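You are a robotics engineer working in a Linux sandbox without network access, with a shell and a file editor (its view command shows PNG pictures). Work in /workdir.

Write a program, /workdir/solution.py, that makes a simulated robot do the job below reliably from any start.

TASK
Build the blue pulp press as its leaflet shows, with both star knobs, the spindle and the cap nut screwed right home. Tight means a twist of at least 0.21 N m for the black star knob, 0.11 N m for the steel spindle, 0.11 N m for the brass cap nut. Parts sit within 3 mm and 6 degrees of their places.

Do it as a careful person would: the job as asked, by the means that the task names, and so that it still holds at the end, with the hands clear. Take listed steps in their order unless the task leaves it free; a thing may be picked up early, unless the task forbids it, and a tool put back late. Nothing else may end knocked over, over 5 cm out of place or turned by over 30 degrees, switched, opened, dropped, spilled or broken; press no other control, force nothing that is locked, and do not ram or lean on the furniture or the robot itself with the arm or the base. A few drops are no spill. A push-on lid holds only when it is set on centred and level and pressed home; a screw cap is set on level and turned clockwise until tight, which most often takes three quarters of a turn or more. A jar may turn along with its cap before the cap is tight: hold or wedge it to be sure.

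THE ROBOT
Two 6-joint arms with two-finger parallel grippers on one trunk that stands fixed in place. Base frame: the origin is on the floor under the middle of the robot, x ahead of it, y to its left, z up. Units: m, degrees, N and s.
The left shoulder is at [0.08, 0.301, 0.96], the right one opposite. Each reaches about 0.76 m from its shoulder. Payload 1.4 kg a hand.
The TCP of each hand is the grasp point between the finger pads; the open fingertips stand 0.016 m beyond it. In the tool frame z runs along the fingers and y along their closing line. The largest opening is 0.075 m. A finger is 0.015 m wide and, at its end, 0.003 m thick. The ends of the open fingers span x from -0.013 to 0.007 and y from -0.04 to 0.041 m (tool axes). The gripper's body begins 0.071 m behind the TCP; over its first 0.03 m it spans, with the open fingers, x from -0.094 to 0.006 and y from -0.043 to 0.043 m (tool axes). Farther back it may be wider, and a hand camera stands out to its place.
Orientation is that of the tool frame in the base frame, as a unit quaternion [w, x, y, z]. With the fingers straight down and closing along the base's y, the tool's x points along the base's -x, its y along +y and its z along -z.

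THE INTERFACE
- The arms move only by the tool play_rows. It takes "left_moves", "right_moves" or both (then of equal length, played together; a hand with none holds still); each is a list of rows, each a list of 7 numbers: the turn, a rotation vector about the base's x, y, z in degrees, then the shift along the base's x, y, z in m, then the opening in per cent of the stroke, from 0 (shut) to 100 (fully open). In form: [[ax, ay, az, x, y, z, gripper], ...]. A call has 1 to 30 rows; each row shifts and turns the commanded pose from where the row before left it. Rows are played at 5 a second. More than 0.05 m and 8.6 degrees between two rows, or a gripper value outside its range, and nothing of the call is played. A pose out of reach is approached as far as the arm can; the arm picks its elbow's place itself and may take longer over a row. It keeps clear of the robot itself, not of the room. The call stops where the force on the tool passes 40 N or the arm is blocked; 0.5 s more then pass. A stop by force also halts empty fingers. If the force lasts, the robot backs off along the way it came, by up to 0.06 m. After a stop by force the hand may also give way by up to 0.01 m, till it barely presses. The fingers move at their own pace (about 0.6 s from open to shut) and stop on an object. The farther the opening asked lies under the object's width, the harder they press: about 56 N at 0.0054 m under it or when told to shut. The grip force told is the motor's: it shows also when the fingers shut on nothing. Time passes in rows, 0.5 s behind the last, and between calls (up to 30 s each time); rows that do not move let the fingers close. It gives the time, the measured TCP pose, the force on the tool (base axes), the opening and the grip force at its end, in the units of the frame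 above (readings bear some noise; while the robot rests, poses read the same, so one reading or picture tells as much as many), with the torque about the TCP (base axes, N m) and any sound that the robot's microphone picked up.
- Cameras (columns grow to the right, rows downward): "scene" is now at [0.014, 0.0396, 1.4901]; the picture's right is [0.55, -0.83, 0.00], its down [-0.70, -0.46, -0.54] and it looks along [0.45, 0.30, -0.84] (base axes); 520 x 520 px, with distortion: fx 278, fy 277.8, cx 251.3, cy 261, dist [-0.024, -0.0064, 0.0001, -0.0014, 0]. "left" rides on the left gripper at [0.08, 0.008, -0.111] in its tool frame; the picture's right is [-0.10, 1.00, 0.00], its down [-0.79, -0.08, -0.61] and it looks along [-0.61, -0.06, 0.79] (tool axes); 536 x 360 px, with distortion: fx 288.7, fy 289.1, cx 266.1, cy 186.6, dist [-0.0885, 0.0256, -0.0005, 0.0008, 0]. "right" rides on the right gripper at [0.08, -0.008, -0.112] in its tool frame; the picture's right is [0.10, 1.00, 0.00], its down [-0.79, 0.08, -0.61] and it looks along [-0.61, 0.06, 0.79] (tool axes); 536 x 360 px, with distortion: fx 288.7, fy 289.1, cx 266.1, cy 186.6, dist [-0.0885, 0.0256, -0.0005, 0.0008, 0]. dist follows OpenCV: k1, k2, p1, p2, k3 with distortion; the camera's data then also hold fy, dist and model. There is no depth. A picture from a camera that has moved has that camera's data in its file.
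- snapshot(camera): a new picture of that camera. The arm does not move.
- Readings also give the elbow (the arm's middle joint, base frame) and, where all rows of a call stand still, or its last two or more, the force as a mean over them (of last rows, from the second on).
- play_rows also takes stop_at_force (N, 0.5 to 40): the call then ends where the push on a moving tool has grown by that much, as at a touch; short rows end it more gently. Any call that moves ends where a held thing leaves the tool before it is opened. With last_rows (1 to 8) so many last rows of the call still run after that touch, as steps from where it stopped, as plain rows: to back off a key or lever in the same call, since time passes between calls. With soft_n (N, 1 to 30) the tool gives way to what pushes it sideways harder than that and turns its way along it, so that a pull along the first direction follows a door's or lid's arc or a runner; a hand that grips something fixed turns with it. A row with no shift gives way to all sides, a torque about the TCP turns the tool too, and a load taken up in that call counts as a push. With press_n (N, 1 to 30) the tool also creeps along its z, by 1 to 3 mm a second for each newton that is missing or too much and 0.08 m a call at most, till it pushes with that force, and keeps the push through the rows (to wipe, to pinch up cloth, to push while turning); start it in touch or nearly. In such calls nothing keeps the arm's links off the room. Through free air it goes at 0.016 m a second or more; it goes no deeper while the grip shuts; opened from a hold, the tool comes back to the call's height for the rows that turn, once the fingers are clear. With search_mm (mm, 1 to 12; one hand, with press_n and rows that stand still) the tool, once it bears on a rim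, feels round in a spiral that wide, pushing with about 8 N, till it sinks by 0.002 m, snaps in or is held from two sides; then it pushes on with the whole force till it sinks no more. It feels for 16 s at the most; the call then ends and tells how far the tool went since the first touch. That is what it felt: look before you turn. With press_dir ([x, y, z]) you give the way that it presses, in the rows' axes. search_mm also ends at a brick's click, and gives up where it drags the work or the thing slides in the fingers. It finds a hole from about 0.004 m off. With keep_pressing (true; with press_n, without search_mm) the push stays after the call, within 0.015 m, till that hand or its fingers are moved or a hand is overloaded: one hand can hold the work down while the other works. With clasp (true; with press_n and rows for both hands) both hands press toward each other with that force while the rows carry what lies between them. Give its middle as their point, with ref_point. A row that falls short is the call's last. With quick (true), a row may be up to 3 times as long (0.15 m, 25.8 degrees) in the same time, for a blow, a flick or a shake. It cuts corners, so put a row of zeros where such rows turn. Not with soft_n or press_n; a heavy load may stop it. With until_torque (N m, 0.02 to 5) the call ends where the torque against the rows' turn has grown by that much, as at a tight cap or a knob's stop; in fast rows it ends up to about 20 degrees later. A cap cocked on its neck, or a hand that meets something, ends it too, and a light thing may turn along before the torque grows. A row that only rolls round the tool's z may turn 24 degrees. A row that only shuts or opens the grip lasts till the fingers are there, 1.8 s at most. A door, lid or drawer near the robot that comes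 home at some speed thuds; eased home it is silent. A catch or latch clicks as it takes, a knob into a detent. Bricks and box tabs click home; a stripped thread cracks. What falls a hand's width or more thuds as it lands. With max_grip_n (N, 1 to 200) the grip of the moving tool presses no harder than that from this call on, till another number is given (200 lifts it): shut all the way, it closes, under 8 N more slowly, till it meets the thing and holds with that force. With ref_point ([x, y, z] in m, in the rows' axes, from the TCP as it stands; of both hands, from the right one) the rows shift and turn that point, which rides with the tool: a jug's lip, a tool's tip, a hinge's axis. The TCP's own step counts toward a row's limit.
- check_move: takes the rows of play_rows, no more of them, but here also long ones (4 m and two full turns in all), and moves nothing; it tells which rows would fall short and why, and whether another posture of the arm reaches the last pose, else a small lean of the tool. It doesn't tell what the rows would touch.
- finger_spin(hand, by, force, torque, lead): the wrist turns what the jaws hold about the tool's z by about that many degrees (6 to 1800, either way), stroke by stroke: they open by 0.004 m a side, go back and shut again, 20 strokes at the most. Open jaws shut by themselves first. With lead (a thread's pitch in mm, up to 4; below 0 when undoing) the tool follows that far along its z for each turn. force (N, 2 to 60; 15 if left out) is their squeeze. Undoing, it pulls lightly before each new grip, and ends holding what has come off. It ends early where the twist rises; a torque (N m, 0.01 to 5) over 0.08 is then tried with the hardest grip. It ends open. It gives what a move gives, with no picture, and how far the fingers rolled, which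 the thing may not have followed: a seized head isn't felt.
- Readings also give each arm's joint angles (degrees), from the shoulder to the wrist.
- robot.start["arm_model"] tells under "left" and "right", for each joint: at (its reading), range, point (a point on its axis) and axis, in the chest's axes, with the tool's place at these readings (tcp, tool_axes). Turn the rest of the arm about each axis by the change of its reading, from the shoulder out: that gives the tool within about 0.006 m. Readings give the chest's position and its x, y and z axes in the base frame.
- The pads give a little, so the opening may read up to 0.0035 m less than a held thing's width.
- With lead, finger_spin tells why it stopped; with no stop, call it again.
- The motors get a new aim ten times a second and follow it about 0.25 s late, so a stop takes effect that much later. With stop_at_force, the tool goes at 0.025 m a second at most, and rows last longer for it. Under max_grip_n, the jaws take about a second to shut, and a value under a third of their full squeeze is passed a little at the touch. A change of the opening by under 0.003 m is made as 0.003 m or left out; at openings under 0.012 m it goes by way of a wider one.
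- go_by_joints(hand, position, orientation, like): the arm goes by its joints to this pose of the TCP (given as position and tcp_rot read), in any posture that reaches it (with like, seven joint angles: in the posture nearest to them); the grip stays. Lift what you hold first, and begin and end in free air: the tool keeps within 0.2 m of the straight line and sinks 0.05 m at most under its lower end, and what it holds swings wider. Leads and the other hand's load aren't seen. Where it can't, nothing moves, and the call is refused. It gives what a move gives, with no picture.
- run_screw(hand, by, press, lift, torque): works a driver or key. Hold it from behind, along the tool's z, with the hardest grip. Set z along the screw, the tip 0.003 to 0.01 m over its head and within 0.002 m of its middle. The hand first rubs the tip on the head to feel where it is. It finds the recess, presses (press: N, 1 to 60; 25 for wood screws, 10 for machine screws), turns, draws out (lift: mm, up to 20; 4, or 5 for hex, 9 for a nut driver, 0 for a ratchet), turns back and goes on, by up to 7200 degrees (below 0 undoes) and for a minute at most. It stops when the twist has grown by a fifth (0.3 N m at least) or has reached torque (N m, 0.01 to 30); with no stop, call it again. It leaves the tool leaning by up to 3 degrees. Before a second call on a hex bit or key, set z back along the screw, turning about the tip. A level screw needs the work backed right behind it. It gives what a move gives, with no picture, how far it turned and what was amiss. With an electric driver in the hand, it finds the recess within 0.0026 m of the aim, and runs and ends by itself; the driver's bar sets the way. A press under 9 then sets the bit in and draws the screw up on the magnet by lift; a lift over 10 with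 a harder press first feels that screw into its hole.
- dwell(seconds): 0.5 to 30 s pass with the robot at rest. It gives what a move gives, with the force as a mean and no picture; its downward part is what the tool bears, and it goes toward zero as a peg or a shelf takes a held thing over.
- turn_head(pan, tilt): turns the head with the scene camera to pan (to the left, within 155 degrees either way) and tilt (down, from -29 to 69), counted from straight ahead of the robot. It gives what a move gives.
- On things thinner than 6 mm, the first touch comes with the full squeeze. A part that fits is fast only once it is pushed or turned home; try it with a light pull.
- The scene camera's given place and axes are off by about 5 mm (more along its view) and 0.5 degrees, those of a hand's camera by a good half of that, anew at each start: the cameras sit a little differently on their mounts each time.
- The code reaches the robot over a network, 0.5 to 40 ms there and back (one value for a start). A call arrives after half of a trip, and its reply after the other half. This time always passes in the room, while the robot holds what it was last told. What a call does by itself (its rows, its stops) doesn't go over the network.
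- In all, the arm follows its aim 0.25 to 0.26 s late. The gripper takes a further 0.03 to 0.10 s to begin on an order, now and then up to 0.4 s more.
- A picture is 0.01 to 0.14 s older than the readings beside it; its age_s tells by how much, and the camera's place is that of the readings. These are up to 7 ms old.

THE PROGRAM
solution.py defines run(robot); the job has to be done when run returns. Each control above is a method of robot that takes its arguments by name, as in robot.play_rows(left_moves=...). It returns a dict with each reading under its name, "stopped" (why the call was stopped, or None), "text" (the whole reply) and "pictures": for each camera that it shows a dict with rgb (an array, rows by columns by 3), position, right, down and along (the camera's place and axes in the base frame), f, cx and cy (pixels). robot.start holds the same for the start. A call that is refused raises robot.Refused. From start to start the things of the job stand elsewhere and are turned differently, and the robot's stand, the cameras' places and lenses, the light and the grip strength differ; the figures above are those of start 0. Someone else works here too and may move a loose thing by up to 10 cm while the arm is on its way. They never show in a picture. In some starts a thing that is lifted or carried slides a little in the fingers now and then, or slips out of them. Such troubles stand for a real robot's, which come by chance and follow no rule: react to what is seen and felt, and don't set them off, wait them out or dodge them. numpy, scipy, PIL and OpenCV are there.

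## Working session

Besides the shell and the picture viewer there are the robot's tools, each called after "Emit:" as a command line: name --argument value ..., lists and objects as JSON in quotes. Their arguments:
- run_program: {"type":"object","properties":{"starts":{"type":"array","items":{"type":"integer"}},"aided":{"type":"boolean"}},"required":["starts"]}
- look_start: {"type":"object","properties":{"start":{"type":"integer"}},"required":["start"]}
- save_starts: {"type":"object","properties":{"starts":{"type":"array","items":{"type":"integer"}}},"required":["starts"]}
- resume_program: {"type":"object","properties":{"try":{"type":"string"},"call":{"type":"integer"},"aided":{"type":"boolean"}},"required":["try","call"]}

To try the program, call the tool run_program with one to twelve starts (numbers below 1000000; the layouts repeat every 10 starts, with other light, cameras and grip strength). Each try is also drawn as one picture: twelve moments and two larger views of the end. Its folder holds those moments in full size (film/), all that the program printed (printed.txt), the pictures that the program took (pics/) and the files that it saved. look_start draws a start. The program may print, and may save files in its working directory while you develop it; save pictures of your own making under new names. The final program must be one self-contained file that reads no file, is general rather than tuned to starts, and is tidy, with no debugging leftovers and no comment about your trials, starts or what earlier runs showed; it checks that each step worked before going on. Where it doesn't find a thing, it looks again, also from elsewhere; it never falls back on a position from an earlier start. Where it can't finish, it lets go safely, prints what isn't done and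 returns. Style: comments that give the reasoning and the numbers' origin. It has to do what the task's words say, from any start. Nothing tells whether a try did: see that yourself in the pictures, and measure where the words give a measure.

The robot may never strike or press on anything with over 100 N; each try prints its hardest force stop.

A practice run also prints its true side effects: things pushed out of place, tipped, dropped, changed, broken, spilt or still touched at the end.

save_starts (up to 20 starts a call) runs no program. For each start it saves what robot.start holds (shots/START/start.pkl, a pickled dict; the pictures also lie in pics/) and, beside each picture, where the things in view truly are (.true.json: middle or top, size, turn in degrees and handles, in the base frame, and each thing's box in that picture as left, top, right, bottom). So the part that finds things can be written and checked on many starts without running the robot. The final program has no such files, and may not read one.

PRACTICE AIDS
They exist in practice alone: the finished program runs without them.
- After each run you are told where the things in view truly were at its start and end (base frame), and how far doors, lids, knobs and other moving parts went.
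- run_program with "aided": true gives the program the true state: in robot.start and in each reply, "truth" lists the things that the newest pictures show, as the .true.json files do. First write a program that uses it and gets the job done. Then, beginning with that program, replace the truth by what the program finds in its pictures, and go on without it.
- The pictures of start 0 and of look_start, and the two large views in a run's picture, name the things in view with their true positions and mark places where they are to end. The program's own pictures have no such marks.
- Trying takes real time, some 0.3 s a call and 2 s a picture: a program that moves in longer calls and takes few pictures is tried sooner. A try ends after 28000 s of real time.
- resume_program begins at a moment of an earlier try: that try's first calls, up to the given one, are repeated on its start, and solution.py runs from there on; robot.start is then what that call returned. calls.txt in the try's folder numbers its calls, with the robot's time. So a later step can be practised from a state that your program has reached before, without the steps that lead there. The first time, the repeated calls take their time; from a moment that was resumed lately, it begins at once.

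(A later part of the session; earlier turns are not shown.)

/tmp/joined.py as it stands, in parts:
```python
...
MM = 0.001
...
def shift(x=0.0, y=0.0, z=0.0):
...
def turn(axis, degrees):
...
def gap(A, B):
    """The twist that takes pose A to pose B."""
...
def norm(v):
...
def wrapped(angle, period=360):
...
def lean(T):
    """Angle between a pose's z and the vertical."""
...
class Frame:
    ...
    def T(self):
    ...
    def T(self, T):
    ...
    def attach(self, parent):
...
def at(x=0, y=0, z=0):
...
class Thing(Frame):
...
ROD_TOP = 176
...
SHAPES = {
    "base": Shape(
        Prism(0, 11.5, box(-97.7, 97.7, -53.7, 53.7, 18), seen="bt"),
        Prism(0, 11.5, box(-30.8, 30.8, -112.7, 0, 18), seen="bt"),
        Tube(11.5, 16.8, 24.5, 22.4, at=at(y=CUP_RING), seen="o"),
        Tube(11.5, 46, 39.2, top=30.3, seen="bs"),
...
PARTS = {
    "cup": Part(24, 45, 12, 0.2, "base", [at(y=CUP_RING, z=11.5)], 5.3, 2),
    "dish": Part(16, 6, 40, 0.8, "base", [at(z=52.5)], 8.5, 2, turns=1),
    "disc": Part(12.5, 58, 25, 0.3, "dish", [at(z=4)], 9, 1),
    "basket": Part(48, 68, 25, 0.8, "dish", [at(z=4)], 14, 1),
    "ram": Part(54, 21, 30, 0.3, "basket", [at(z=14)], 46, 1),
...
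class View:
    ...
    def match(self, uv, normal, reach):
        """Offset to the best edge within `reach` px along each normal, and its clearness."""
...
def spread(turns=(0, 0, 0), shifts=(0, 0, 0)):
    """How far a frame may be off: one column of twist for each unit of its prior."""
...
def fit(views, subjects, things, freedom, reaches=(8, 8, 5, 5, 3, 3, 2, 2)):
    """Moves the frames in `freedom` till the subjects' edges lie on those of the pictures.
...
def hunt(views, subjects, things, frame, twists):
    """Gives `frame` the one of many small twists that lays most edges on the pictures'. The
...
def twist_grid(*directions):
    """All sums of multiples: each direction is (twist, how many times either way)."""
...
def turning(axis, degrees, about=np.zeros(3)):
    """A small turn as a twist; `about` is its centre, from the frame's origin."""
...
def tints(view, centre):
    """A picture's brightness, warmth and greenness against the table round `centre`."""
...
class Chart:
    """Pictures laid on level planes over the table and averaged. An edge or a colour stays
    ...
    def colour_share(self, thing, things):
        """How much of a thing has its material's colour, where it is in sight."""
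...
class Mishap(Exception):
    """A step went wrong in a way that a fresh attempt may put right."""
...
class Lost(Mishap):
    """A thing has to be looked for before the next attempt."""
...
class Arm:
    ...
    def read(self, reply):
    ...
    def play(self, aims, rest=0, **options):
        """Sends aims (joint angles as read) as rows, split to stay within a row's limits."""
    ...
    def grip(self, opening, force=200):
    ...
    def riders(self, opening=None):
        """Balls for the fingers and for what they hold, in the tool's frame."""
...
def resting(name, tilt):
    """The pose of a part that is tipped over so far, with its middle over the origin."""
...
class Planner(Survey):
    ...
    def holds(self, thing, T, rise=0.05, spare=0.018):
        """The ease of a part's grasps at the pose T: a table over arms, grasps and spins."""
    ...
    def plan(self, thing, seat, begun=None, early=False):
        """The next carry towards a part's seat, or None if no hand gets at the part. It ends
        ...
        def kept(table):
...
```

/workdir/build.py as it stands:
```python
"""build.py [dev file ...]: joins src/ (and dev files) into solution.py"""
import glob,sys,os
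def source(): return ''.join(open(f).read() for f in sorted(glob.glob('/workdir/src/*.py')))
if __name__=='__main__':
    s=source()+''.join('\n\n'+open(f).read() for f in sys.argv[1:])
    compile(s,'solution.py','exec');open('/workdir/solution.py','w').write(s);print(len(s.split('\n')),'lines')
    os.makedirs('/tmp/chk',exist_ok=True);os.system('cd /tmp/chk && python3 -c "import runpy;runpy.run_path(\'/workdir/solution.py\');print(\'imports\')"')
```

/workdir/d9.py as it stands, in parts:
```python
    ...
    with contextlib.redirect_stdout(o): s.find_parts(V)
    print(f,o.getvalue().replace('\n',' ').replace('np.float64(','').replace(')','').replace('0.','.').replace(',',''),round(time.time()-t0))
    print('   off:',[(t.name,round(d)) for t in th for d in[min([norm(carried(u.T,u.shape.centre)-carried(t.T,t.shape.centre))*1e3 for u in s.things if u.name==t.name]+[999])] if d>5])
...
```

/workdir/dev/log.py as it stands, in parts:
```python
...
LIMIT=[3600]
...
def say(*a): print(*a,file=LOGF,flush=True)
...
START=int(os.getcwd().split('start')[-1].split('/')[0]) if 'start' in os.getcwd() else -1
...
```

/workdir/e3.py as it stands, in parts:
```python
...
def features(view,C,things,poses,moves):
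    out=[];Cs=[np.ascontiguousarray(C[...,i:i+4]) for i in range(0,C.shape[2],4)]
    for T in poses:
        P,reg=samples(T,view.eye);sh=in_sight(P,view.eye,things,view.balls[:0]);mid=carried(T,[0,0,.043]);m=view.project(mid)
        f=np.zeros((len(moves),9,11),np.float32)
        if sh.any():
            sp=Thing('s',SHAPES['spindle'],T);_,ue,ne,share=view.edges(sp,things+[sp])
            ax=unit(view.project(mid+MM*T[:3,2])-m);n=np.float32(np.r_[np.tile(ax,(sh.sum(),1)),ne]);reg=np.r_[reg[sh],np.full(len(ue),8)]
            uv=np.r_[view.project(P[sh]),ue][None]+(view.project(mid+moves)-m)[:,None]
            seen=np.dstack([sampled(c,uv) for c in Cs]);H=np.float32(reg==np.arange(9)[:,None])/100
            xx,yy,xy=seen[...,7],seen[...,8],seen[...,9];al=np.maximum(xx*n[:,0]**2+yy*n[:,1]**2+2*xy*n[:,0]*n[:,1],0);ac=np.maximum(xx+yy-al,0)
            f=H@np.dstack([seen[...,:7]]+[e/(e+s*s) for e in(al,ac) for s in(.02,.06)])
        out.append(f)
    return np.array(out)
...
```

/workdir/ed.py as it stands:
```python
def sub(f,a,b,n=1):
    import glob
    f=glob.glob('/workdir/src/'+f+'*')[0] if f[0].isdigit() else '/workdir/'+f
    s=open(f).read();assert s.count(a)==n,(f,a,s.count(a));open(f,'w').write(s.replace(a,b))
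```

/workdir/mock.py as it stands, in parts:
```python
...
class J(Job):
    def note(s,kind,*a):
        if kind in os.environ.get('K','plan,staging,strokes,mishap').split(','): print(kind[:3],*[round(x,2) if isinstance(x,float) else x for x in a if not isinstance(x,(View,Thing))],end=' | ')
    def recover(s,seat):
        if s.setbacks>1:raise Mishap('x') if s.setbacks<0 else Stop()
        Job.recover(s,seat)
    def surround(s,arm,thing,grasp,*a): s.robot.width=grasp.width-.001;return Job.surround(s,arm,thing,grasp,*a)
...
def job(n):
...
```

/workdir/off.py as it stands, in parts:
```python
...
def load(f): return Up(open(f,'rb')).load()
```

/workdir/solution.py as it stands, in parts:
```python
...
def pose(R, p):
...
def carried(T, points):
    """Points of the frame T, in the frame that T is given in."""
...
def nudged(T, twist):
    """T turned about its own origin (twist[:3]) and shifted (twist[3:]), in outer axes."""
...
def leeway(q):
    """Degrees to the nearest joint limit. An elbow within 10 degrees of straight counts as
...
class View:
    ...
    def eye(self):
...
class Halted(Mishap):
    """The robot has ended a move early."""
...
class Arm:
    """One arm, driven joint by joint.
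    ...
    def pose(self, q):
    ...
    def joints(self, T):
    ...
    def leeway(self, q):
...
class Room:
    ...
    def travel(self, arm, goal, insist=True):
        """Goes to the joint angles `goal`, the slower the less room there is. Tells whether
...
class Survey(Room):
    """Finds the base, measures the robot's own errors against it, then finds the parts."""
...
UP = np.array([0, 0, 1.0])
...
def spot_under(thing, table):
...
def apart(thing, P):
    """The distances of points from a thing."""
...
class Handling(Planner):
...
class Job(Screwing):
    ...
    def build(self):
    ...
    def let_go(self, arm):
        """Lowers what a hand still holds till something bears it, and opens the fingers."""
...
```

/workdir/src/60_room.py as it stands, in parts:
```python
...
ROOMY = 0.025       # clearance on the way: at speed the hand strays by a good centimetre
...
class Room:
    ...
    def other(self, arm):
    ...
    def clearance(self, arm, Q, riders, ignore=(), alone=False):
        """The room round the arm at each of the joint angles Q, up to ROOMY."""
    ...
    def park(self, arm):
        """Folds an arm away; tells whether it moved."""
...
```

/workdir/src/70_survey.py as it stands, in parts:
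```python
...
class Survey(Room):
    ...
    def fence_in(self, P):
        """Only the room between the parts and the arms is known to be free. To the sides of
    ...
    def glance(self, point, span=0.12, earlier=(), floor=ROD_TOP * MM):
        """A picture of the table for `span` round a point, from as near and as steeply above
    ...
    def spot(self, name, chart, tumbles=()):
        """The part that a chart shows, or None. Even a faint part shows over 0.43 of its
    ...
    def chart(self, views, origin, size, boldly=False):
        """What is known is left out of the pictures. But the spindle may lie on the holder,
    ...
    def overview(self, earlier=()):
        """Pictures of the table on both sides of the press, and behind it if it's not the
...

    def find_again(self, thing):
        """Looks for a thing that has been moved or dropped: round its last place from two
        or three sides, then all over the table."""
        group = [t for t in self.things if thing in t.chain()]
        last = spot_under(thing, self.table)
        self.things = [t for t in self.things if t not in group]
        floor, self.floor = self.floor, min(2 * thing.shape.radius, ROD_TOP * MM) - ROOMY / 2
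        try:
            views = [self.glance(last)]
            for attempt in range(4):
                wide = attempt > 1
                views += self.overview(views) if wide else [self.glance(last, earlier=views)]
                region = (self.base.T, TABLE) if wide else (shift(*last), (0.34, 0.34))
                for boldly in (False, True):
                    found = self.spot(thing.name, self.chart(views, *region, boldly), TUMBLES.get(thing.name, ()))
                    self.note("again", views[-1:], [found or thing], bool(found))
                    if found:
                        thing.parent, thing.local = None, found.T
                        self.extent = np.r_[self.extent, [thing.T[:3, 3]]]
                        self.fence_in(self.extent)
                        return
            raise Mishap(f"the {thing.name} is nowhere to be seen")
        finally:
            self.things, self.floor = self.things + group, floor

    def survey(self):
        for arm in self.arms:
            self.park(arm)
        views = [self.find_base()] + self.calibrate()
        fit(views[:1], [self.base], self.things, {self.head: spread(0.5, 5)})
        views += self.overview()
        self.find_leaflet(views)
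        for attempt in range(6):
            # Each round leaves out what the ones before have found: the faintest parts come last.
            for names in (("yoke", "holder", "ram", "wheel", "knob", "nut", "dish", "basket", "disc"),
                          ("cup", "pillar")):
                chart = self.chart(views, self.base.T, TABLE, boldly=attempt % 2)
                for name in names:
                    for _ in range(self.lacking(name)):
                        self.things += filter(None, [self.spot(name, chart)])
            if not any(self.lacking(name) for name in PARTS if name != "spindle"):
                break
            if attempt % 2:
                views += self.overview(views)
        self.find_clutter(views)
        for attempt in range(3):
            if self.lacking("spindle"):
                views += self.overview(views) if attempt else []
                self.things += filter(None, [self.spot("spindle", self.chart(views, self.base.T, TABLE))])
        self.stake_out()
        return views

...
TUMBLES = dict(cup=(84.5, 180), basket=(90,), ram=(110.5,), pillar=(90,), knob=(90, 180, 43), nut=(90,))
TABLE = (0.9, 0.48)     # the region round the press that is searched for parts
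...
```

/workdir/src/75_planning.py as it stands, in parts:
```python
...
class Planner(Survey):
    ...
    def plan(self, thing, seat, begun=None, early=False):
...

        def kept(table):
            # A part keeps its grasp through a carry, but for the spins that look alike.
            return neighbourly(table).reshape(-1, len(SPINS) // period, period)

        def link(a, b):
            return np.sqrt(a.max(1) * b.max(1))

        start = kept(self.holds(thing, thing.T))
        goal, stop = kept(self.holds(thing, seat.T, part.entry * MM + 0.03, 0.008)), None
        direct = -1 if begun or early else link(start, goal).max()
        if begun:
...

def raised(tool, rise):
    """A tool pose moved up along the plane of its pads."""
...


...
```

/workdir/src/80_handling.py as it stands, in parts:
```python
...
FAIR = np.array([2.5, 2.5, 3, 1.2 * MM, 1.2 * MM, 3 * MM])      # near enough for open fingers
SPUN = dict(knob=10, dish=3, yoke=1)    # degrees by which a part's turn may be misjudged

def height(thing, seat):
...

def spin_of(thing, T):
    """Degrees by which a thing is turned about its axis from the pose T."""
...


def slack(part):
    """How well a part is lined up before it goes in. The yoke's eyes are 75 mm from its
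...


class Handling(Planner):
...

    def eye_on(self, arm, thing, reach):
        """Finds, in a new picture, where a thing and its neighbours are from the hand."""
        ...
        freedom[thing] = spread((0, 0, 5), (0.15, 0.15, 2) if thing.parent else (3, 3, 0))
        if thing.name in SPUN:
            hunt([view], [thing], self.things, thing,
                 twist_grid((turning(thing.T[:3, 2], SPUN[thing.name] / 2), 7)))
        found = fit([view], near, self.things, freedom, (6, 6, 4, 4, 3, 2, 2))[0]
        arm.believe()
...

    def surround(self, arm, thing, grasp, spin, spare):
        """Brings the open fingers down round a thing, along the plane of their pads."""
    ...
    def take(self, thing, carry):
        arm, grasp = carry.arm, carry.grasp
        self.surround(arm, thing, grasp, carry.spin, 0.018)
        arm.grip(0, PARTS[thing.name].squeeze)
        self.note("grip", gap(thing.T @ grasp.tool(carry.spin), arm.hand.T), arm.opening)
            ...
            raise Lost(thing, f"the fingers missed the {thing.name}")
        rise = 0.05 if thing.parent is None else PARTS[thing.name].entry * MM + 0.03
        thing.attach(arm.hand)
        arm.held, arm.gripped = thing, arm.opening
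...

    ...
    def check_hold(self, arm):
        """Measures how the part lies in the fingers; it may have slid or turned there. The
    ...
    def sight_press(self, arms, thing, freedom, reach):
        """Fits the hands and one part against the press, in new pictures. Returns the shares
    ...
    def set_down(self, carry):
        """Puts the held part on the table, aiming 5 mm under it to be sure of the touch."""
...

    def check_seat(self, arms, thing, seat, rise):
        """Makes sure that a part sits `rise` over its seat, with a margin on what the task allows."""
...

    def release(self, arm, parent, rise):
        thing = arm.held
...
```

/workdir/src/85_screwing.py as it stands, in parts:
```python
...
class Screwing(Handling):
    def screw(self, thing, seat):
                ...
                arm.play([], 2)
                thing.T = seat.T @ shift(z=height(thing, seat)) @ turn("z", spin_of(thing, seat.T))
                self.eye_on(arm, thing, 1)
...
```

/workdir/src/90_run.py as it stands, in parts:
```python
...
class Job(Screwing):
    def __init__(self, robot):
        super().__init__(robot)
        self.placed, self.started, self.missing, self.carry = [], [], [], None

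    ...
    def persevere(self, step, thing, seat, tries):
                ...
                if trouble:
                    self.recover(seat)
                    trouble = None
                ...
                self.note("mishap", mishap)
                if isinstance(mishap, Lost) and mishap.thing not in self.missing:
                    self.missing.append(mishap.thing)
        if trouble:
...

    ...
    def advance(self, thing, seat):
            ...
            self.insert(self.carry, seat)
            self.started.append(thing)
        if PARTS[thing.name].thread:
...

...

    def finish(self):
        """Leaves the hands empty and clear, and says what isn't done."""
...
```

```bash
cd /workdir && cat > fs1.py <<'E'
from off import *
import re,collections
R=collections.defaultdict(lambda:([],[]))
order=[(n,i) for n,p in PARTS.items() for i in range(len(p.seats))]
for st in sys.argv[1:]:
    L=open(f'runs/024_start{st}/dev.txt').read().split('\n');last=None;seen=set()
    for l in L:
        m=re.match(r'\[\d+\] sight #(\d+)',l)
        if m:last=int(m[1])
        m=re.match(r'\[\d+\] set (\w+)',l)
        if m:
            N=load(f'runs/024_start{st}/my/%03d.pkl'%last);V=N['views'];things=N['things'];t=N['subjects'][-1]
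            if len(V)<2:continue
            base=[x for x in things if x.name=='base'][0]
            def score(t):
                kn=[x for x in things if x is not t]+[t]
                f,iv,_=fit(V,[t],kn,{t:spread((1.5,1.5,3),(1.5,1.5,2))},(4,3,2,2))
                ch=Chart.__new__(Chart);ch.views=V;ch.tints=[tints(v,base.T[:3,3]) for v in V]
                return round(f[t]*(iv[t]>15),2),round(float(ch.colour_share(t,kn[:-1])),2)
            R[t.name][0].append(score(t))
            placed=[x for x in things if x.parent is base]
            k=len(placed)
            if k<len(order):
                n,i=order[k];p=PARTS[n];host=base if p.host=='base' else [x for x in placed if x.name==p.host][0]
                R[n][1].append(score(Thing(n,SHAPES[n],host.T@p.seats[i]@at(z=p.thread))))
for n,(a,b) in R.items():print(n,'\n  there',*a,'\n  empty',*b)
E
python3 fs1.py 50 53 54 55 56 57 59 2>&1 | sed 's/np.float64//g; s/[(), ]\+/ /g'
```

```text
cup 
 there 0.81 0.47 0.76 0.51 0.82 0.4 0.72 0.35 0.82 0.67 0.79 0.39 0.82 0.62 
 empty
dish 
 there 0.78 0.99 0.73 0.95 0.74 0.98 0.73 0.95 0.83 0.97 0.79 0.93 0.83 0.96 
 empty 0.21 0.06 0.15 0.07 0.31 0.12 0.17 0.11 0.17 0.02 0.29 0.21 0.21 0.02 
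disc 
 there 0.89 0.71 0.87 0.95 0.88 0.86 0.85 0.91 0.91 0.86 0.87 0.91 0.89 0.92 
 empty 0.11 0.72 0.21 0.14 0.2 0.1 0.21 0.1 0.18 0.37 0.23 0.04 0.11 0.54 
basket 
 there 0.74 0.98 0.67 0.98 0.77 0.97 0.6 0.98 0.74 0.97 0.72 0.98 0.79 0.98 
 empty 0.21 0.9 0.11 0.94 0.13 0.95 0.16 0.9 0.17 0.89 0.19 0.91 0.2 0.85 
ram 
 there 0.74 0.54 0.66 0.47 0.75 0.41 0.65 0.6 0.75 0.42 0.69 0.48 0.76 0.46 
 empty 0.17 0.0 0.15 0.0 0.28 0.0 0.23 0.0 0.18 0.0 0.2 0.0 0.25 0.0 
pillar 
 there 0.76 0.98 0.81 0.83 0.79 0.97 0.8 0.97 0.84 0.97 0.75 0.94 0.73 0.98 0.77 0.97 0.79 0.97 0.79 0.74 0.8 0.94 0.79 0.9 0.72 0.97 0.76 0.77 
 empty 0.0 0.96 0.13 0.92 0.31 0.88 0.26 0.83 0.12 0.69 0.13 0.9 0.07 0.97 0.27 0.75 0.14 0.88 0.04 0.61 0.07 0.97 0.0 0.81 0.34 0.87 0.0 0.86 
yoke 
 there 0.78 0.37 0.71 0.86 0.76 0.59 0.74 0.8 0.57 0.78 0.76 0.82 0.83 0.83 
 empty 0.09 0.0 0.13 0.0 0.11 0.0 0.09 0.0 0.19 0.0 0.1 0.0 0.07 0.0 
knob 
 there 0.69 0.84 0.69 0.83 0.65 0.96 0.67 0.5 0.73 0.95 0.72 0.97 0.67 0.85 0.57 0.86 0.67 0.99 0.7 0.9 0.58 0.95 0.78 0.99 0.63 0.92 0.74 0.94 
 empty 0.0 0.0 0.12 0.01 0.22 0.02 0.14 0.02 0.16 0.02 0.0 0.0 0.24 0.0 0.06 0.0 0.22 0.01 0.17 0.21 0.04 0.0 0.14 0.0 0.11 0.0 0.02 0.0 
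spindle 
 there 0.63 0.56 0.5 0.67 0.55 0.66 0.61 0.53 0.6 0.96 0.51 0.96 0.56 0.56 
 empty 0.11 0.97 0.08 0.69 0.19 0.41 0.09 0.69 0.13 0.74 0.12 0.83 0.02 0.67 
wheel 
 there 0.71 0.76 0.7 0.6 0.71 0.65 0.79 0.83 0.71 0.77 0.65 0.52 0.7 0.65 
 empty 0.15 0.0 0.19 0.0 0.16 0.0 0.08 0.0 0.16 0.0 0.14 0.0 0.1 0.0 
nut 
 there 0.57 0.72 0.56 0.69 0.59 0.81 0.6 0.83 0.58 0.87 0.64 0.85 
 empty 0.08 0.0 0.11 0.02 0.14 0.0 0.11 0.0 0.12 0.0 0.09 0.0 0.12 0.0 
```

```bash
cd /workdir && grep -h -E "^\[[0-9]+\] set " runs/02[34]*/dev.txt | awk '{print $3,$NF}' | sort -k1,1 -k2,2n | awk '{a[$1]=a[$1]" "$2} END {for(k in a)print k,substr(a[k],1,70)}'; grep -h -E "^\[[0-9]+\] eye " runs/024*/dev.txt | awk '{print $(NF-1)}' | sort -n | head -30 | tr '\n' ' '
```

```text
yoke  0.58 0.60 0.72 0.73 0.74 0.74 0.74 0.75 0.77 0.77 0.77 0.77 0.78 0.82
spindle  0.44 0.48 0.49 0.51 0.53 0.54 0.55 0.55 0.57 0.58 0.58 0.59 0.59 0.59
pillar  0.66 0.70 0.71 0.72 0.72 0.72 0.72 0.72 0.73 0.74 0.74 0.75 0.75 0.76
dish  0.71 0.73 0.73 0.74 0.74 0.78 0.79 0.80 0.83 0.83 0.84
basket  0.61 0.63 0.66 0.67 0.70 0.71 0.73 0.74 0.76 0.78 0.81
wheel  0.61 0.69 0.70 0.70 0.71 0.71 0.71 0.75 0.79
nut  0.49 0.51 0.55 0.55 0.55 0.56 0.56 0.57 0.59 0.60 0.61 0.63 0.63 0.65
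ram  0.61 0.64 0.65 0.69 0.70 0.71 0.74 0.74 0.75 0.75 0.79
knob  0.53 0.55 0.57 0.58 0.59 0.60 0.62 0.64 0.65 0.65 0.65 0.66 0.66 0.66
cup  0.72 0.76 0.78 0.81 0.81 0.81 0.82 0.82 0.82 0.87
disc  0.84 0.85 0.87 0.87 0.87 0.89 0.89 0.89 0.90 0.91 0.91
#10 #10 #10 #10 #10 #100 #100 #100 #101 #101 #102 #102 #102 #102 #103 #103 #103 #103 #104 #104 #104 #104 #105 #105 #105 #105 #105 #106 #106 #106 
```

```bash
cd /workdir && python3 - <<'E'
from ed import *
a=open('src/80_handling.py').read()
i=a.index('    def check_seat(');j=a.index('    def release(')
a=a[:i]+'''    def sits(self, thing, seat, rise):
        """Whether a part is in its seat, or as much over it as its thread may hold it up. At
        first only three quarters of the task's 3 mm and 6 degrees will do."""
        off, turns = gap(seat.T, thing.T)[3:] / MM, PARTS[thing.name].turns
        twist = wrapped(spin_of(thing, seat.T), 360 / turns) if turns else 0
        aloft = off[2] - np.clip(off[2], 0, (rise / MM + 3) * (rise > 0))
        worst = max(norm(off[:2]) / 3, abs(aloft) / 2.7, lean(thing.T) / 5.4, abs(twist) / 6)
        return worst < min(0.75 + 0.1 * self.setbacks, 1)

    def check_seat(self, arms, thing, seat, rise):
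        """Makes sure that a part is where it was put, `rise` over its seat."""
        thing.T = upright(thing, seat, rise)
        found = self.sight_press(arms, thing, WOBBLE, 2)[1]
        self.note("set", thing.name, gap(seat.T @ shift(z=rise), thing.T)[3:] * 1e3, lean(thing.T), spin_of(thing, seat.T), found)
        if found < 0.36:
            raise Lost(thing, f"the {thing.name} is not seen in its place")
        if not self.sits(thing, seat, rise):
            raise Mishap(f"the {thing.name} sits askew")
        self.settle(thing, seat, rise)

    def settle(self, thing, seat, rise):
        """A part that rests in its seat is level; the pictures only tell where it is in its play."""
        aside = gap(seat.T, thing.T)[3:5]
        thing.T = shift(*aside) @ upright(thing, seat, height(thing, seat) if rise else 0)

    def find_at_seat(self, thing, seat):
        """A part that was lost over its seat may well have slid down its guide. If so, about
        half of its edges or more show there; if not, a third at the most."""
        part, point, fits = PARTS[thing.name], seat.T[:3, 3], []
        rises = [*np.arange(part.thread, -1, -2.5) * MM, np.clip(height(thing, seat), 0, part.entry * MM)]
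        poses = [upright(thing, seat, rise) for rise in rises]
        thing.attach(self.base)
        thing.T = poses[0]
        with self.wary_of(thing):
            views = [self.glance(point, 0.07)]
            views.append(self.glance(point, 0.07, views))
        for thing.T in poses:
            self.find_spin(views, thing)
            found, in_view, _ = fit(views, [thing], self.things, {thing: WOBBLE}, (4, 3, 2, 2))
            fits.append((found[thing] * (in_view[thing] > 15), thing.T))
        found, thing.T = max(fits, key=lambda option: option[0])
        self.note("at seat", views, [thing], [f for f, _ in fits], gap(seat.T, thing.T))
        return found > 0.42

'''+a[j:]
open('src/80_handling.py','w').write(a)
sub('80','''        for thing.T in poses:
            self.find_spin''','''        for T in poses:
            thing.T = T
            self.find_spin''')
sub('80','''        if thing.name in SPUN:
            hunt([view], [thing], self.things, thing,
                 twist_grid((turning(thing.T[:3, 2], SPUN[thing.name] / 2), 7)))
        found = fit([view], near''','''        self.find_spin([view], thing)
        found = fit([view], near''')
sub('80','''    def eye_on(self''','''    def find_spin(self, views, thing):
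        if thing.name in SPUN:
            hunt(views, [thing], self.things, thing,
                 twist_grid((turning(thing.T[:3, 2], SPUN[thing.name] / 2), 7)))

    def eye_on(self''')
sub('80','''def slack(part):''','''def upright(thing, seat, rise):
    """The pose so high over a seat in which a part is turned as it is now."""
    return seat.T @ shift(z=rise) @ turn("z", spin_of(thing, seat.T))


def slack(part):''')
sub('80','''SPUN = dict(''','''WOBBLE = spread((1.5, 1.5, 3), (1.5, 1.5, 2))   # of a part that has been let go on the press
SPUN = dict(''')
sub('85','''seat.T @ shift(z=height(thing, seat)) @ turn("z", spin_of(thing, seat.T))''','''upright(thing, seat, height(thing, seat))''')
sub('70','''    def find_again(self, thing):''','''    @contextlib.contextmanager
    def wary_of(self, thing):
        """While a thing may be anywhere on the table, the arms stay above its height."""
        floor, self.floor = self.floor, min(2 * thing.shape.radius, ROD_TOP * MM) - ROOMY / 2
        try:
            yield
        finally:
            self.floor = floor

    def find_again(self, thing):''')
a=open('src/70_survey.py').read()
i=a.index('        floor, self.floor = self.floor, min(2 * thing.shape.radius, ROD_TOP * MM) - ROOMY / 2\n        try:\n            views');j=a.index('    def survey(')
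a=a[:i]+'''        try:
            with self.wary_of(thing):
                found = self.search(thing.name, last)
        finally:
            self.things += group
        thing.parent, thing.local = None, found.T
        self.extent = np.r_[self.extent, [thing.T[:3, 3]]]
        self.fence_in(self.extent)

    def search(self, name, point):
        """Looks round a point from two or three sides, then all over the table."""
        views = [self.glance(point)]
        for wide in (False, False, True, True):
            views += self.overview(views) if wide else [self.glance(point, earlier=views)]
            region = (self.base.T, TABLE) if wide else (shift(*point), (0.34, 0.34))
            for boldly in (False, True):
                found = self.spot(name, self.chart(views, *region, boldly), TUMBLES.get(name, ()))
                self.note("again", views[-1:], [found or self.base], bool(found))
                if found:
                    return found
        raise Mishap(f"the {name} is nowhere to be seen")

'''+a[j:]
open('src/70_survey.py','w').write(a)
sub('70','''"""Looks for a thing that has been moved or dropped: round its last place from two
        or three sides, then all over the table."""''','''"""Finds a thing that has been moved or dropped; what rides on it goes along."""''')
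sub('90','self.recover(seat)','self.recover(thing, seat)',2)
a=open('src/90_run.py').read()
i=a.index('    def recover(');j=a.index('    def finish(')
a=a[:i]+'''    def free_hand(self, arm, seat):
        """Gets a hand out of a tight spot, and notices if it has lost its part."""
        thing, rise = arm.held, 0.04
        if thing:
            arm.play([], 4)     # fingers that have lost their part take a moment to shut
        if thing and arm.opening < arm.gripped / 2:
            thing.attach(None)
            arm.held = None
            self.miss(thing)
        elif thing and over(thing, seat):
            rise = max(PARTS[thing.name].entry * MM + 0.02 - height(thing, seat), 0.01)
        if not arm.held and arm.asked == 0:
            arm.grip(arm.opening + 0.012)
        if self.clearance(arm, arm.q[None], arm.riders())[0] < ROOMY - MM:
            arm.rise(rise)

    def miss(self, thing):
        if thing not in self.missing:
            self.missing.append(thing)

    def recover(self, part, seat):
        """Empties the hands, and looks for whatever is not where it was thought to be."""
        for arm in self.arms:
            self.free_hand(arm, seat)
        for arm in self.arms:
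            if arm.held:
                self.park(self.other(arm))
                try:
                    self.check_hold(arm)
                except Mishap:
                    self.miss(arm.held)
                aside = self.plan(arm.held, seat, self.carry)
                if aside is None:
                    raise Mishap(f"there is no room to put the {arm.held.name} down")
                self.set_down(aside)
        while self.missing:
            thing = self.missing[0]
            self.started.discard(thing)
            if not (thing is part and over(thing, seat) and self.find_at_seat(thing, seat)):
                self.find_again(thing)
            elif self.sits(thing, seat, PARTS[thing.name].thread * MM):
                self.settle(thing, seat, PARTS[thing.name].thread * MM)
                self.started.add(thing)
            self.missing.pop(0)

'''+a[j:]
open('src/90_run.py','w').write(a)
sub('90','''                if isinstance(mishap, Lost) and mishap.thing not in self.missing:
                    self.missing.append(mishap.thing)''','''                if isinstance(mishap, Lost):
                    self.miss(mishap.thing)''')
sub('90','self.started.append(thing)','self.started.add(thing)')
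sub('90','= [], [], [], None','= [], set(), [], None')
sub('80','''def spin_of(''','''def over(thing, seat):
    return norm(gap(thing.T, seat.T)[3:5]) < 0.02


def spin_of(''')
sub('75','''        start = kept(self.holds(thing, thing.T))
        goal, stop = kept(self.holds(thing, seat.T, part.entry * MM + 0.03, 0.008)), None
''','''        start = kept(self.holds(thing, thing.T, *headroom(thing, thing.parent)))
        goal, stop = kept(self.holds(thing, seat.T, *headroom(thing, True))), None
''')
sub('75','''def raised(''','''def headroom(thing, guided):
    """How far a part must be lifted to come free, and how much wider than it the fingers open."""
    return (PARTS[thing.name].entry * MM + 0.03, 0.008) if guided else (0.05, 0.018)


def raised(''')
sub('80','''        self.surround(arm, thing, grasp, carry.spin, 0.018)
''','''        rise, spare = headroom(thing, thing.parent)
        self.surround(arm, thing, grasp, carry.spin, spare)
''')
sub('80','''        rise = 0.05 if thing.parent is None else PARTS[thing.name].entry * MM + 0.03
''','')
sub('mock.py','''    def recover(s,seat):''','''    def recover(s,thing,seat):''')
sub('mock.py','Job.recover(s,seat)','Job.recover(s,thing,seat)')
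E
python3 build.py && python3 lint.py | tail -20
```

```text
imports
2666 lines
undefined set()
unused []
```

```bash
cd /workdir && python3 - <<'E'
from ed import *
sub('80','def over(thing, seat)','def near_seat(thing, seat)')
sub('90','over(thing, seat)','near_seat(thing, seat)',2)
E
cat > dev/t_drop.py <<'E'
DROP={};SEATLOSS={}
def let_fall(s,arm):
    arm.grip(arm.opening+.02);arm.play([],3);arm.rise(.05);arm.grip(0);arm.play([],3)
    raise Halted('forced drop')
_take=Handling.take
def take(s,thing,carry):
    _take(s,thing,carry);todo=DROP.get(START,{})
    if thing.name in todo:
        rot,high=todo.pop(thing.name);arm=carry.arm;c=carried(thing.T,thing.shape.centre);best=None
        P=s.bench;room=np.min([apart(t,P+5*MM*UP) for t in s.things if t is not thing],0)
        P=P[room>min(.06,room.max()-.015)];P=P[s.dice.integers(len(P),size=4000)]
        a=s.dice.uniform(0,1,4000)*s.dice.choice([-1,1],4000)*rot
        T=shift(P[:,0],P[:,1],s.table+high)@turn('z',s.dice.uniform(0,360,4000))@nudged(shift(*-c+arm.hand.T[:3,3])@pose(arm.hand.T[:3,:3],np.zeros(3)),np.zeros(6))
        R=nudged(np.eye(4),np.c_[np.outer(a,arm.hand.T[:3,1]),np.zeros((4000,3))])
        T=shift(P[:,0],P[:,1],s.table+high)@turn('z',s.dice.uniform(0,360,4000))@R@shift(*-c)@arm.hand.T
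        Q=arm.joints(T);ok=arm.leeway(Q)>8;Q,a=Q[ok],a[ok];ok=s.clearance(arm,Q,arm.riders())>.02;Q,a=Q[ok],a[ok]
        for k in np.argsort(-abs(a))[:6]:
            if s.travel(arm,Q[k],insist=False):say('FORCED DROP',thing.name,a[k],thing.T[:3,3]);break
        let_fall(s,arm)
Handling.take=take
_enter=Handling.enter
def enter(s,arm,tool,seat):
    r=_enter(s,arm,tool,seat);todo=SEATLOSS.get(START,[])
    if arm.held.name in todo:
        todo.remove(arm.held.name);say('FORCED LOSS',arm.held.name);arm.grip(arm.opening+.008);arm.play([],3);arm.rise(.06);arm.grip(0);arm.play([],3)
        raise Halted('forced loss')
    return r
Handling.enter=enter
_persevere=Job.persevere
def persevere(s,step,thing,seat,tries):
    try:r=_persevere(s,step,thing,seat,min(tries,8))
    except Mishap as e:r=False;say('   recover failed',e)
    if not r and tries>5:
        say('SKIPPED',thing.name);s.missing=[]
        for a in s.arms:s.let_go(a)
        if thing.name in('dish','yoke','spindle','basket'):return False
    return True
Job.persevere=persevere
E
cat > dev/cfg.py <<'E'
LIMIT[0]=8000
SKIP={}
STRESS={61:'nut',63:'nut'}
DROP.update({60:dict(pillar=(90,.06)),61:dict(knob=(130,.06)),63:dict(cup=(90,.06)),64:dict(nut=(90,.06)),65:dict(ram=(90,.07)),66:dict(basket=(90,.07)),67:dict(knob=(15,.15)),68:dict(pillar=(15,.17)),79:dict(nut=(15,.12))})
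SEATLOSS.update({62:['pillar'],68:['knob'],72:['spindle','disc'],69:['yoke'],64:['wheel'],66:['nut']})
E
python3 - <<'E'
import build
_s=build.source
t=_s(['dev/log.py','dev/t_go.py','dev/t_drop.py','dev/cfg.py']) if False else None
E
cat build.py; cat > tb4.py <<'E'
from mock import *
import solution as S
S.START=60;S.say=print;exec(open('dev/t_drop.py').read(),S.__dict__);S.DROP.update({60:dict(pillar=(90,.06),knob=(130,.06),basket=(90,.07))});S.SEATLOSS.update({60:['wheel']})
os.environ['K']='mishap,at seat'
_g=S.Arm.grip
s=job(0);s.screw=lambda *a:None
_lf=S.let_fall
def lf(s,arm): s.robot.width=0;_lf(s,arm)
S.let_fall=lf
def again(s,t): t.parent=None;t.T=shift(*spot_under(t,s.table))@resting(t.name,TUMBLES.get(t.name,[0])[0]);print('AGAIN',t.name)
S.Survey.find_again=again
S.Survey.place_view=lambda s,v:v
s.build();s.finish();print(s.placed)
E
python3 tb4.py 2>&1 | tail -20
```

```text
"""build.py [dev file ...]: joins src/ (and dev files) into solution.py"""
import glob,sys,os
def source(): return ''.join(open(f).read() for f in sorted(glob.glob('/workdir/src/*.py')))
if __name__=='__main__':
    s=source()+''.join('\n\n'+open(f).read() for f in sys.argv[1:])
    compile(s,'solution.py','exec');open('/workdir/solution.py','w').write(s);print(len(s.split('\n')),'lines')
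    os.makedirs('/tmp/chk',exist_ok=True);os.system('cd /tmp/chk && python3 -c "import runpy;runpy.run_path(\'/workdir/solution.py\');print(\'imports\')"')
FORCED DROP basket 87.21383199328093 [0.22 0.4  0.81]
FAIL basket forced drop
FORCED DROP pillar 83.29088299260269 [0.21 0.57 0.79]
FAIL pillar forced drop
FORCED DROP knob 85.57540443634271 [0.41 0.21 0.8 ]
FAIL knob forced drop
FORCED LOSS wheel
FAIL wheel forced loss
['cup', 'dish', 'disc', 'basket', 'ram', 'pillar', 'pillar', 'yoke', 'knob', 'knob', 'spindle', 'wheel', 'nut']Traceback (most recent call last):
  File "<stdin>", line 3, in <module>
  File "/workdir/ed.py", line 4, in sub
    s=open(f).read();assert s.count(a)==n,(f,a,s.count(a));open(f,'w').write(s.replace(a,b))
                            ^^^^^^^^^^^^^
AssertionError: ('/workdir/src/90_run.py', 'over(thing, seat)', 4)
```

```bash
cd /workdir && sed -i 's/ and over(thing, seat)/ and near_seat(thing, seat)/' src/90_run.py && grep -n "near_seat" src/*.py && sed -i 's/^s.build()/J.advance=Job.advance;S.Job.persevere=S._persevere;s.build()/' tb4.py && python3 tb4.py 2>&1 | tail -20; python3 build.py && python3 lint.py
```

```text
src/80_handling.py:14:def near_seat(thing, seat):
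src/90_run.py:110:        elif thing and near_seat(thing, seat):
src/90_run.py:139:            if not (thing is part and near_seat(thing, seat) and self.find_at_seat(thing, seat)):
FORCED DROP basket 87.21383199328093 [0.22 0.4  0.81]
mis forced drop | AGAIN basket
FORCED DROP pillar 86.11987480883431 [0.22 0.34 0.8 ]
mis forced drop | AGAIN pillar
FORCED DROP knob 85.53509582671 [0.43 0.19 0.8 ]
mis forced drop | AGAIN knob
FORCED LOSS wheel
mis forced loss | ['cup', 'dish', 'disc', 'basket', 'ram', 'pillar', 'pillar', 'yoke', 'knob', 'knob', 'spindle', 'wheel', 'nut']
imports
2666 lines
undefined set()
unused []
```

```bash
cd /workdir && (K=mishap,plan python3 mock.py 0 3 8 > /tmp/a.txt 2>&1 & K=mishap,plan python3 mock.py 6 9 > /tmp/b.txt 2>&1; wait; cat /tmp/a.txt /tmp/b.txt | sed 's/pla //g'); python3 build.py dev/log.py dev/t_go.py dev/t_drop.py dev/cfg.py
```

```text
layout 0
cup 0.9 0 -25 60.0 292.5 True | dish 0.82 0 -15 120.0 120.0 True | disc 0.54 0 10 330.0 90.0 True | basket 1.0 0 25 15.0 0.0 True | ram 1.0 0 25 30.0 15.0 True | pillar 1.0 0 25 7.5 37.5 True | pillar 1.0 0 25 15.0 30.0 True | yoke 1.0 0 25 187.5 7.5 True | knob 0.99 0 25 0.0 15.0 True | knob 0.98 0 35 0.0 0.0 True | spindle 0.58 0 -45 180.0 120.0 True | wheel 1.0 0 25 0.0 112.5 True | nut 0.87 0 35 45.0 97.5 True |   t 1627 calls 742 pics 166 cpu 59
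layout 3
cup 0.99 0 35 82.5 90.0 True | dish 0.82 0 30 60.0 60.0 True | disc 0.5 1 15 172.5 75.0 True | basket 0.86 0 45 22.5 82.5 True | ram 0.95 0 40 112.5 352.5 True | pillar 0.97 0 40 7.5 60.0 True | pillar 1.0 1 30 82.5 97.5 True | yoke 0.83 1 35 345.0 165.0 True | knob 0.88 1 45 22.5 157.5 True | knob 0.92 1 30 15.0 157.5 True | spindle 0.43 1 180 187.5 157.5 False | spindle 0.78 0 55 30.0 225.0 True | wheel 0.97 1 40 82.5 285.0 True | nut 0.88 1 30 7.5 300.0 True |   t 1677 calls 755 pics 169 cpu 60
layout 8
spindle 0.32 1 -55 195.0 180.0 False | cup 0.84 0 35 67.5 67.5 True | dish 0.61 1 30 45.0 45.0 True | disc 0.47 1 20 90.0 105.0 True | basket 0.85 1 50 135.0 82.5 True | ram 0.75 0 60 97.5 112.5 True | pillar 0.95 1 45 67.5 120.0 True | pillar 0.99 1 35 52.5 105.0 True | yoke 0.75 1 35 322.5 142.5 True | knob 0.85 1 45 7.5 157.5 True | knob 0.87 1 40 30.0 157.5 True | spindle 0.74 1 65 15.0 262.5 True | wheel 0.97 1 40 7.5 240.0 True | nut 0.87 1 35 67.5 240.0 True |   t 1709 calls 769 pics 169 cpu 58
layout 6
spindle 0.17 1 135 345.0 0.0 False | cup 0.99 0 35 30.0 90.0 True | dish 0.85 0 5 120.0 120.0 True | disc 0.54 0 10 97.5 82.5 True | basket 1.0 0 25 22.5 15.0 True | ram 1.0 0 25 90.0 45.0 True | pillar 0.82 0 45 30.0 45.0 True | pillar 0.99 0 35 0.0 52.5 True | yoke 0.92 0 30 7.5 7.5 True | knob 0.58 0 45 15.0 22.5 True | knob 0.88 0 45 22.5 22.5 True | spindle 0.75 1 65 345.0 120.0 True | wheel 0.86 1 55 60.0 195.0 True | nut 0.69 1 50 105.0 195.0 True |   t 1672 calls 748 pics 170 cpu 65
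layout 9
RAKE wheel [ 14.  91.  34.  -4. 106. -63.] [-11. -18.   4.] [-57. -40.  -0.] | AGAIN wheel | wheel 0.58 0 50 30.0 307.5 False | cup 0.95 0 30 0.0 97.5 True | dish 0.92 0 0 90.0 90.0 True | disc 0.53 0 10 112.5 90.0 True | basket 1.0 0 25 7.5 0.0 True | ram 1.0 0 25 22.5 7.5 True | pillar 1.0 0 25 0.0 30.0 True | pillar 1.0 0 30 0.0 45.0 True | yoke 1.0 0 25 7.5 7.5 True | knob 0.82 0 40 7.5 7.5 True | knob 0.49 0 50 37.5 30.0 True | spindle 0.71 0 185 172.5 157.5 False | spindle 0.75 0 65 15.0 22.5 True | wheel 1.0 0 25 45.0 217.5 True | nut 0.87 0 35 30.0 202.5 True |   t 1734 calls 776 pics 174 cpu 108
imports
2871 lines
```

Emit:
run_program --starts '[60,61,62,63,64,65,66,67,68,69,72,79]' --aided true

```text
start 60: the simulator could not run this start; take another

start 61: the simulator could not run this start; take another

start 62: the simulator could not run this start; take another

start 63: the simulator could not run this start; take another

start 64: the simulator could not run this start; take another

start 65: the program ran to its end; ended at 2950 s after 1418 calls; force stops 0; side effects: none; picture: runs/025_start65/film.png
truly, at the start (base frame, m): white drip cup middle [0.451, 0.283, 0.756], turned 4.0 degrees; steel juice dish middle [0.402, 0.171, 0.751], turned 62.0 degrees; white drain disc middle [0.33, 0.027, 0.747], turned -89.0 degrees; steel press basket middle [0.582, 0.152, 0.77], turned -3.0 degrees; wooden ram middle [0.608, 0.273, 0.77], turned -44.0 degrees; steel pillar middle [0.402, -0.148, 0.78], turned -43.0 degrees; steel pillar middle [0.627, -0.054, 0.78], turned -95.0 degrees; blue yoke middle [0.335, -0.122, 0.751], turned -83.0 degrees; red hand wheel middle [0.369, -0.343, 0.752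], turned -61.0 degrees; black star knob middle [0.458, -0.258, 0.75], turned 3.0 degrees; black star knob middle [0.53, -0.29, 0.75], turned 30.0 degrees; steel spindle middle [0.63, -0.213, 0.755], turned -85.0 degrees; brass cap nut middle [0.538, -0.375, 0.75], turned 37.0 degrees; blue press base middle [0.481, -0.02, 0.828], turned -90.0 degrees; orange bottle middle [0.382, 0.36, 0.78], turned -103.0 degrees; yellow bottle middle [0.454, 0.36, 0.78], turned -89.0 degrees
truly, at the end (base frame, m): white drip cup middle [0.428, -0.02, 0.768], turned -19.0 degrees; steel juice dish middle [0.496, -0.019, 0.803], turned -90.0 degrees; steel press basket middle [0.51, -0.02, 0.826], turned 26.0 degrees; wooden ram middle [0.51, -0.021, 0.84], turned -63.0 degrees; steel pillar middle [0.509, -0.095, 0.842], turned 9.0 degrees; steel pillar middle [0.51, 0.055, 0.842], turned -95.0 degrees; blue yoke middle [0.51, -0.02, 0.893], turned -90.0 degrees; red hand wheel middle [0.509, -0.02, 0.936], turned 31.0 degrees; black star knob middle [0.51, 0.055, 0.91], turned 89.0 degrees; black star knob middle [0.51, -0.095, 0.91], turned 121.0 degrees; steel spindle middle [0.51, -0.02, 0.915], turned -127.0 degrees; brass cap nut middle [0.51, -0.02, 0.958], turned 135.0 degrees; green bottle middle [0.346, 0.424, 0.78], turned -110.0 degrees; orange bottle middle [0.382, 0.36, 0.78], turned -103.0 degrees; purple bottle middle [0.418, 0.424, 0.78], turned -96.0 degrees; yellow bottle middle [0.454, 0.36, 0.78], turned -89.0 degrees
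Forced drop; trying again
The right arm was hindered; trying again
The left arm was hindered; trying again
The left arm was hindered; trying again
The left arm was hindered; trying again
The press is built.

start 66: the simulator could not run this start; take another

start 67: the simulator could not run this start; take another

start 68: the program ran to its end; ended at 3158 s after 1463 calls; force stops 0; side effects: none; picture: runs/025_start68/film.png
truly, at the start (base frame, m): white drip cup middle [0.582, 0.022, 0.756], turned 13.0 degrees; steel juice dish middle [0.399, 0.115, 0.751], turned 80.0 degrees; white drain disc middle [0.388, 0.001, 0.747], turned -82.0 degrees; steel press basket middle [0.538, 0.128, 0.77], turned 45.0 degrees; wooden ram middle [0.691, 0.187, 0.77], turned -34.0 degrees; steel pillar middle [0.418, -0.176, 0.78], turned -103.0 degrees; steel pillar middle [0.355, -0.125, 0.78], turned 2.0 degrees; blue yoke middle [0.358, -0.315, 0.751], turned 83.0 degrees; red hand wheel middle [0.464, -0.47, 0.752], turned -127.0 degrees; black star knob middle [0.483, -0.368, 0.75], turned -20.0 degrees; black star knob middle [0.447, -0.289, 0.75], turned 84.0 degrees; steel spindle middle [0.661, -0.271, 0.755], turned -5.0 degrees; green bottle middle [0.396, 0.324, 0.78], turned -110.0 degrees; brown carton back bottom flap middle [0.414, 0.48, 0.751], turned to 0.0 degrees (shut 90.0, open 0.0); purple bottle middle [0.468, 0.324, 0.78], turned -96.0 degrees; orange bottle middle [0.432, 0.26, 0.78], turned -103.0 degrees
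truly, at the end (base frame, m): white drip cup middle [0.478, -0.119, 0.768], turned 6.0 degrees; steel juice dish middle [0.546, -0.12, 0.803], turned -91.0 degrees; steel press basket middle [0.56, -0.121, 0.826], turned -10.0 degrees; wooden ram middle [0.56, -0.121, 0.84], turned -81.0 degrees; steel pillar middle [0.559, -0.195, 0.842], turned -57.0 degrees; steel pillar middle [0.56, -0.045, 0.842], turned -60.0 degrees; blue yoke middle [0.561, -0.12, 0.893], turned 90.0 degrees; red hand wheel middle [0.561, -0.12, 0.936], turned -31.0 degrees; black star knob middle [0.56, -0.195, 0.91], turned 84.0 degrees; black star knob middle [0.56, -0.045, 0.91], turned -123.0 degrees; steel spindle middle [0.561, -0.12, 0.915], turned 158.0 degrees; brass cap nut middle [0.561, -0.12, 0.958], turned -84.0 degrees; green bottle middle [0.396, 0.324, 0.78], turned -110.0 degrees; orange bottle middle [0.432, 0.26, 0.78], turned -103.0 degrees; purple bottle middle [0.468, 0.324, 0.78], turned -96.0 degrees
truly, parts that move: brown carton back bottom flap turns from 90 (shut) to 0 (open) degrees: 0 at the start, 0 to 0 on the way, 0 at the end
Forced drop; trying again
The yoke is not where it was; trying again
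The right arm stopped in row 9 (right hand): the held thing left the tool; the commanded pose is now the measured one; trying again
Forced loss; trying again
The fingers don't get round the knob; trying again
The press is built.

start 69: the simulator could not run this start; take another

start 72: the simulator could not run this start; take another

start 79: the program did not end by itself; ended at 113 s after 60 calls; force stops 0; side effects: none; picture: runs/025_start79/film.png
truly, at the start (base frame, m): white drip cup middle [0.505, 0.437, 0.756], turned -136.0 degrees; steel juice dish middle [0.265, 0.357, 0.751], turned -67.0 degrees; white drain disc middle [0.307, 0.243, 0.747], turned -42.0 degrees; steel press basket middle [0.378, 0.435, 0.77], turned -45.0 degrees; wooden ram middle [0.34, 0.568, 0.77], turned -36.0 degrees; steel pillar middle [0.444, 0.048, 0.78], turned 75.0 degrees; steel pillar middle [0.328, 0.172, 0.78], turned -39.0 degrees; blue yoke middle [0.443, 0.13, 0.751], turned -41.0 degrees; red hand wheel middle [0.783, 0.227, 0.752], turned -94.0 degrees; black star knob middle [0.688, 0.064, 0.75], turned 40.0 degrees; black star knob middle [0.658, 0.298, 0.75], turned -43.0 degrees; steel spindle middle [0.551, 0.193, 0.754], turned -105.0 degrees; brass cap nut middle [0.617, 0.108, 0.75], turned -79.0 degrees; blue press base middle [0.46, 0.29, 0.828], turned -45.0 degrees; yellow bottle middle [0.173, 0.54, 0.78], turned -44.0 degrees; pink bottle middle [0.224, 0.591, 0.78], turned -30.0 degrees
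truly, at the end (base frame, m): white drip cup middle [0.505, 0.437, 0.756], turned -136.0 degrees; steel juice dish middle [0.265, 0.357, 0.751], turned -67.0 degrees; white drain disc middle [0.307, 0.243, 0.747], turned -42.0 degrees; steel press basket middle [0.378, 0.435, 0.77], turned -45.0 degrees; wooden ram middle [0.34, 0.568, 0.77], turned -36.0 degrees; steel pillar middle [0.444, 0.048, 0.78], turned 75.0 degrees; steel pillar middle [0.328, 0.172, 0.78], turned -39.0 degrees; blue yoke middle [0.443, 0.13, 0.751], turned -41.0 degrees; red hand wheel middle [0.783, 0.227, 0.752], turned -94.0 degrees; black star knob middle [0.688, 0.064, 0.75], turned 40.0 degrees; black star knob middle [0.658, 0.298, 0.75], turned -43.0 degrees; steel spindle middle [0.551, 0.193, 0.754], turned -105.0 degrees; brass cap nut middle [0.617, 0.108, 0.75], turned -79.0 degrees; wooden parts holder middle [0.577, 0.16, 0.763], turned -47.0 degrees; blue press base middle [0.46, 0.29, 0.828], turned -45.0 degrees; leaflet middle [0.619, 0.555, 0.873], turned -39.0 degrees
```

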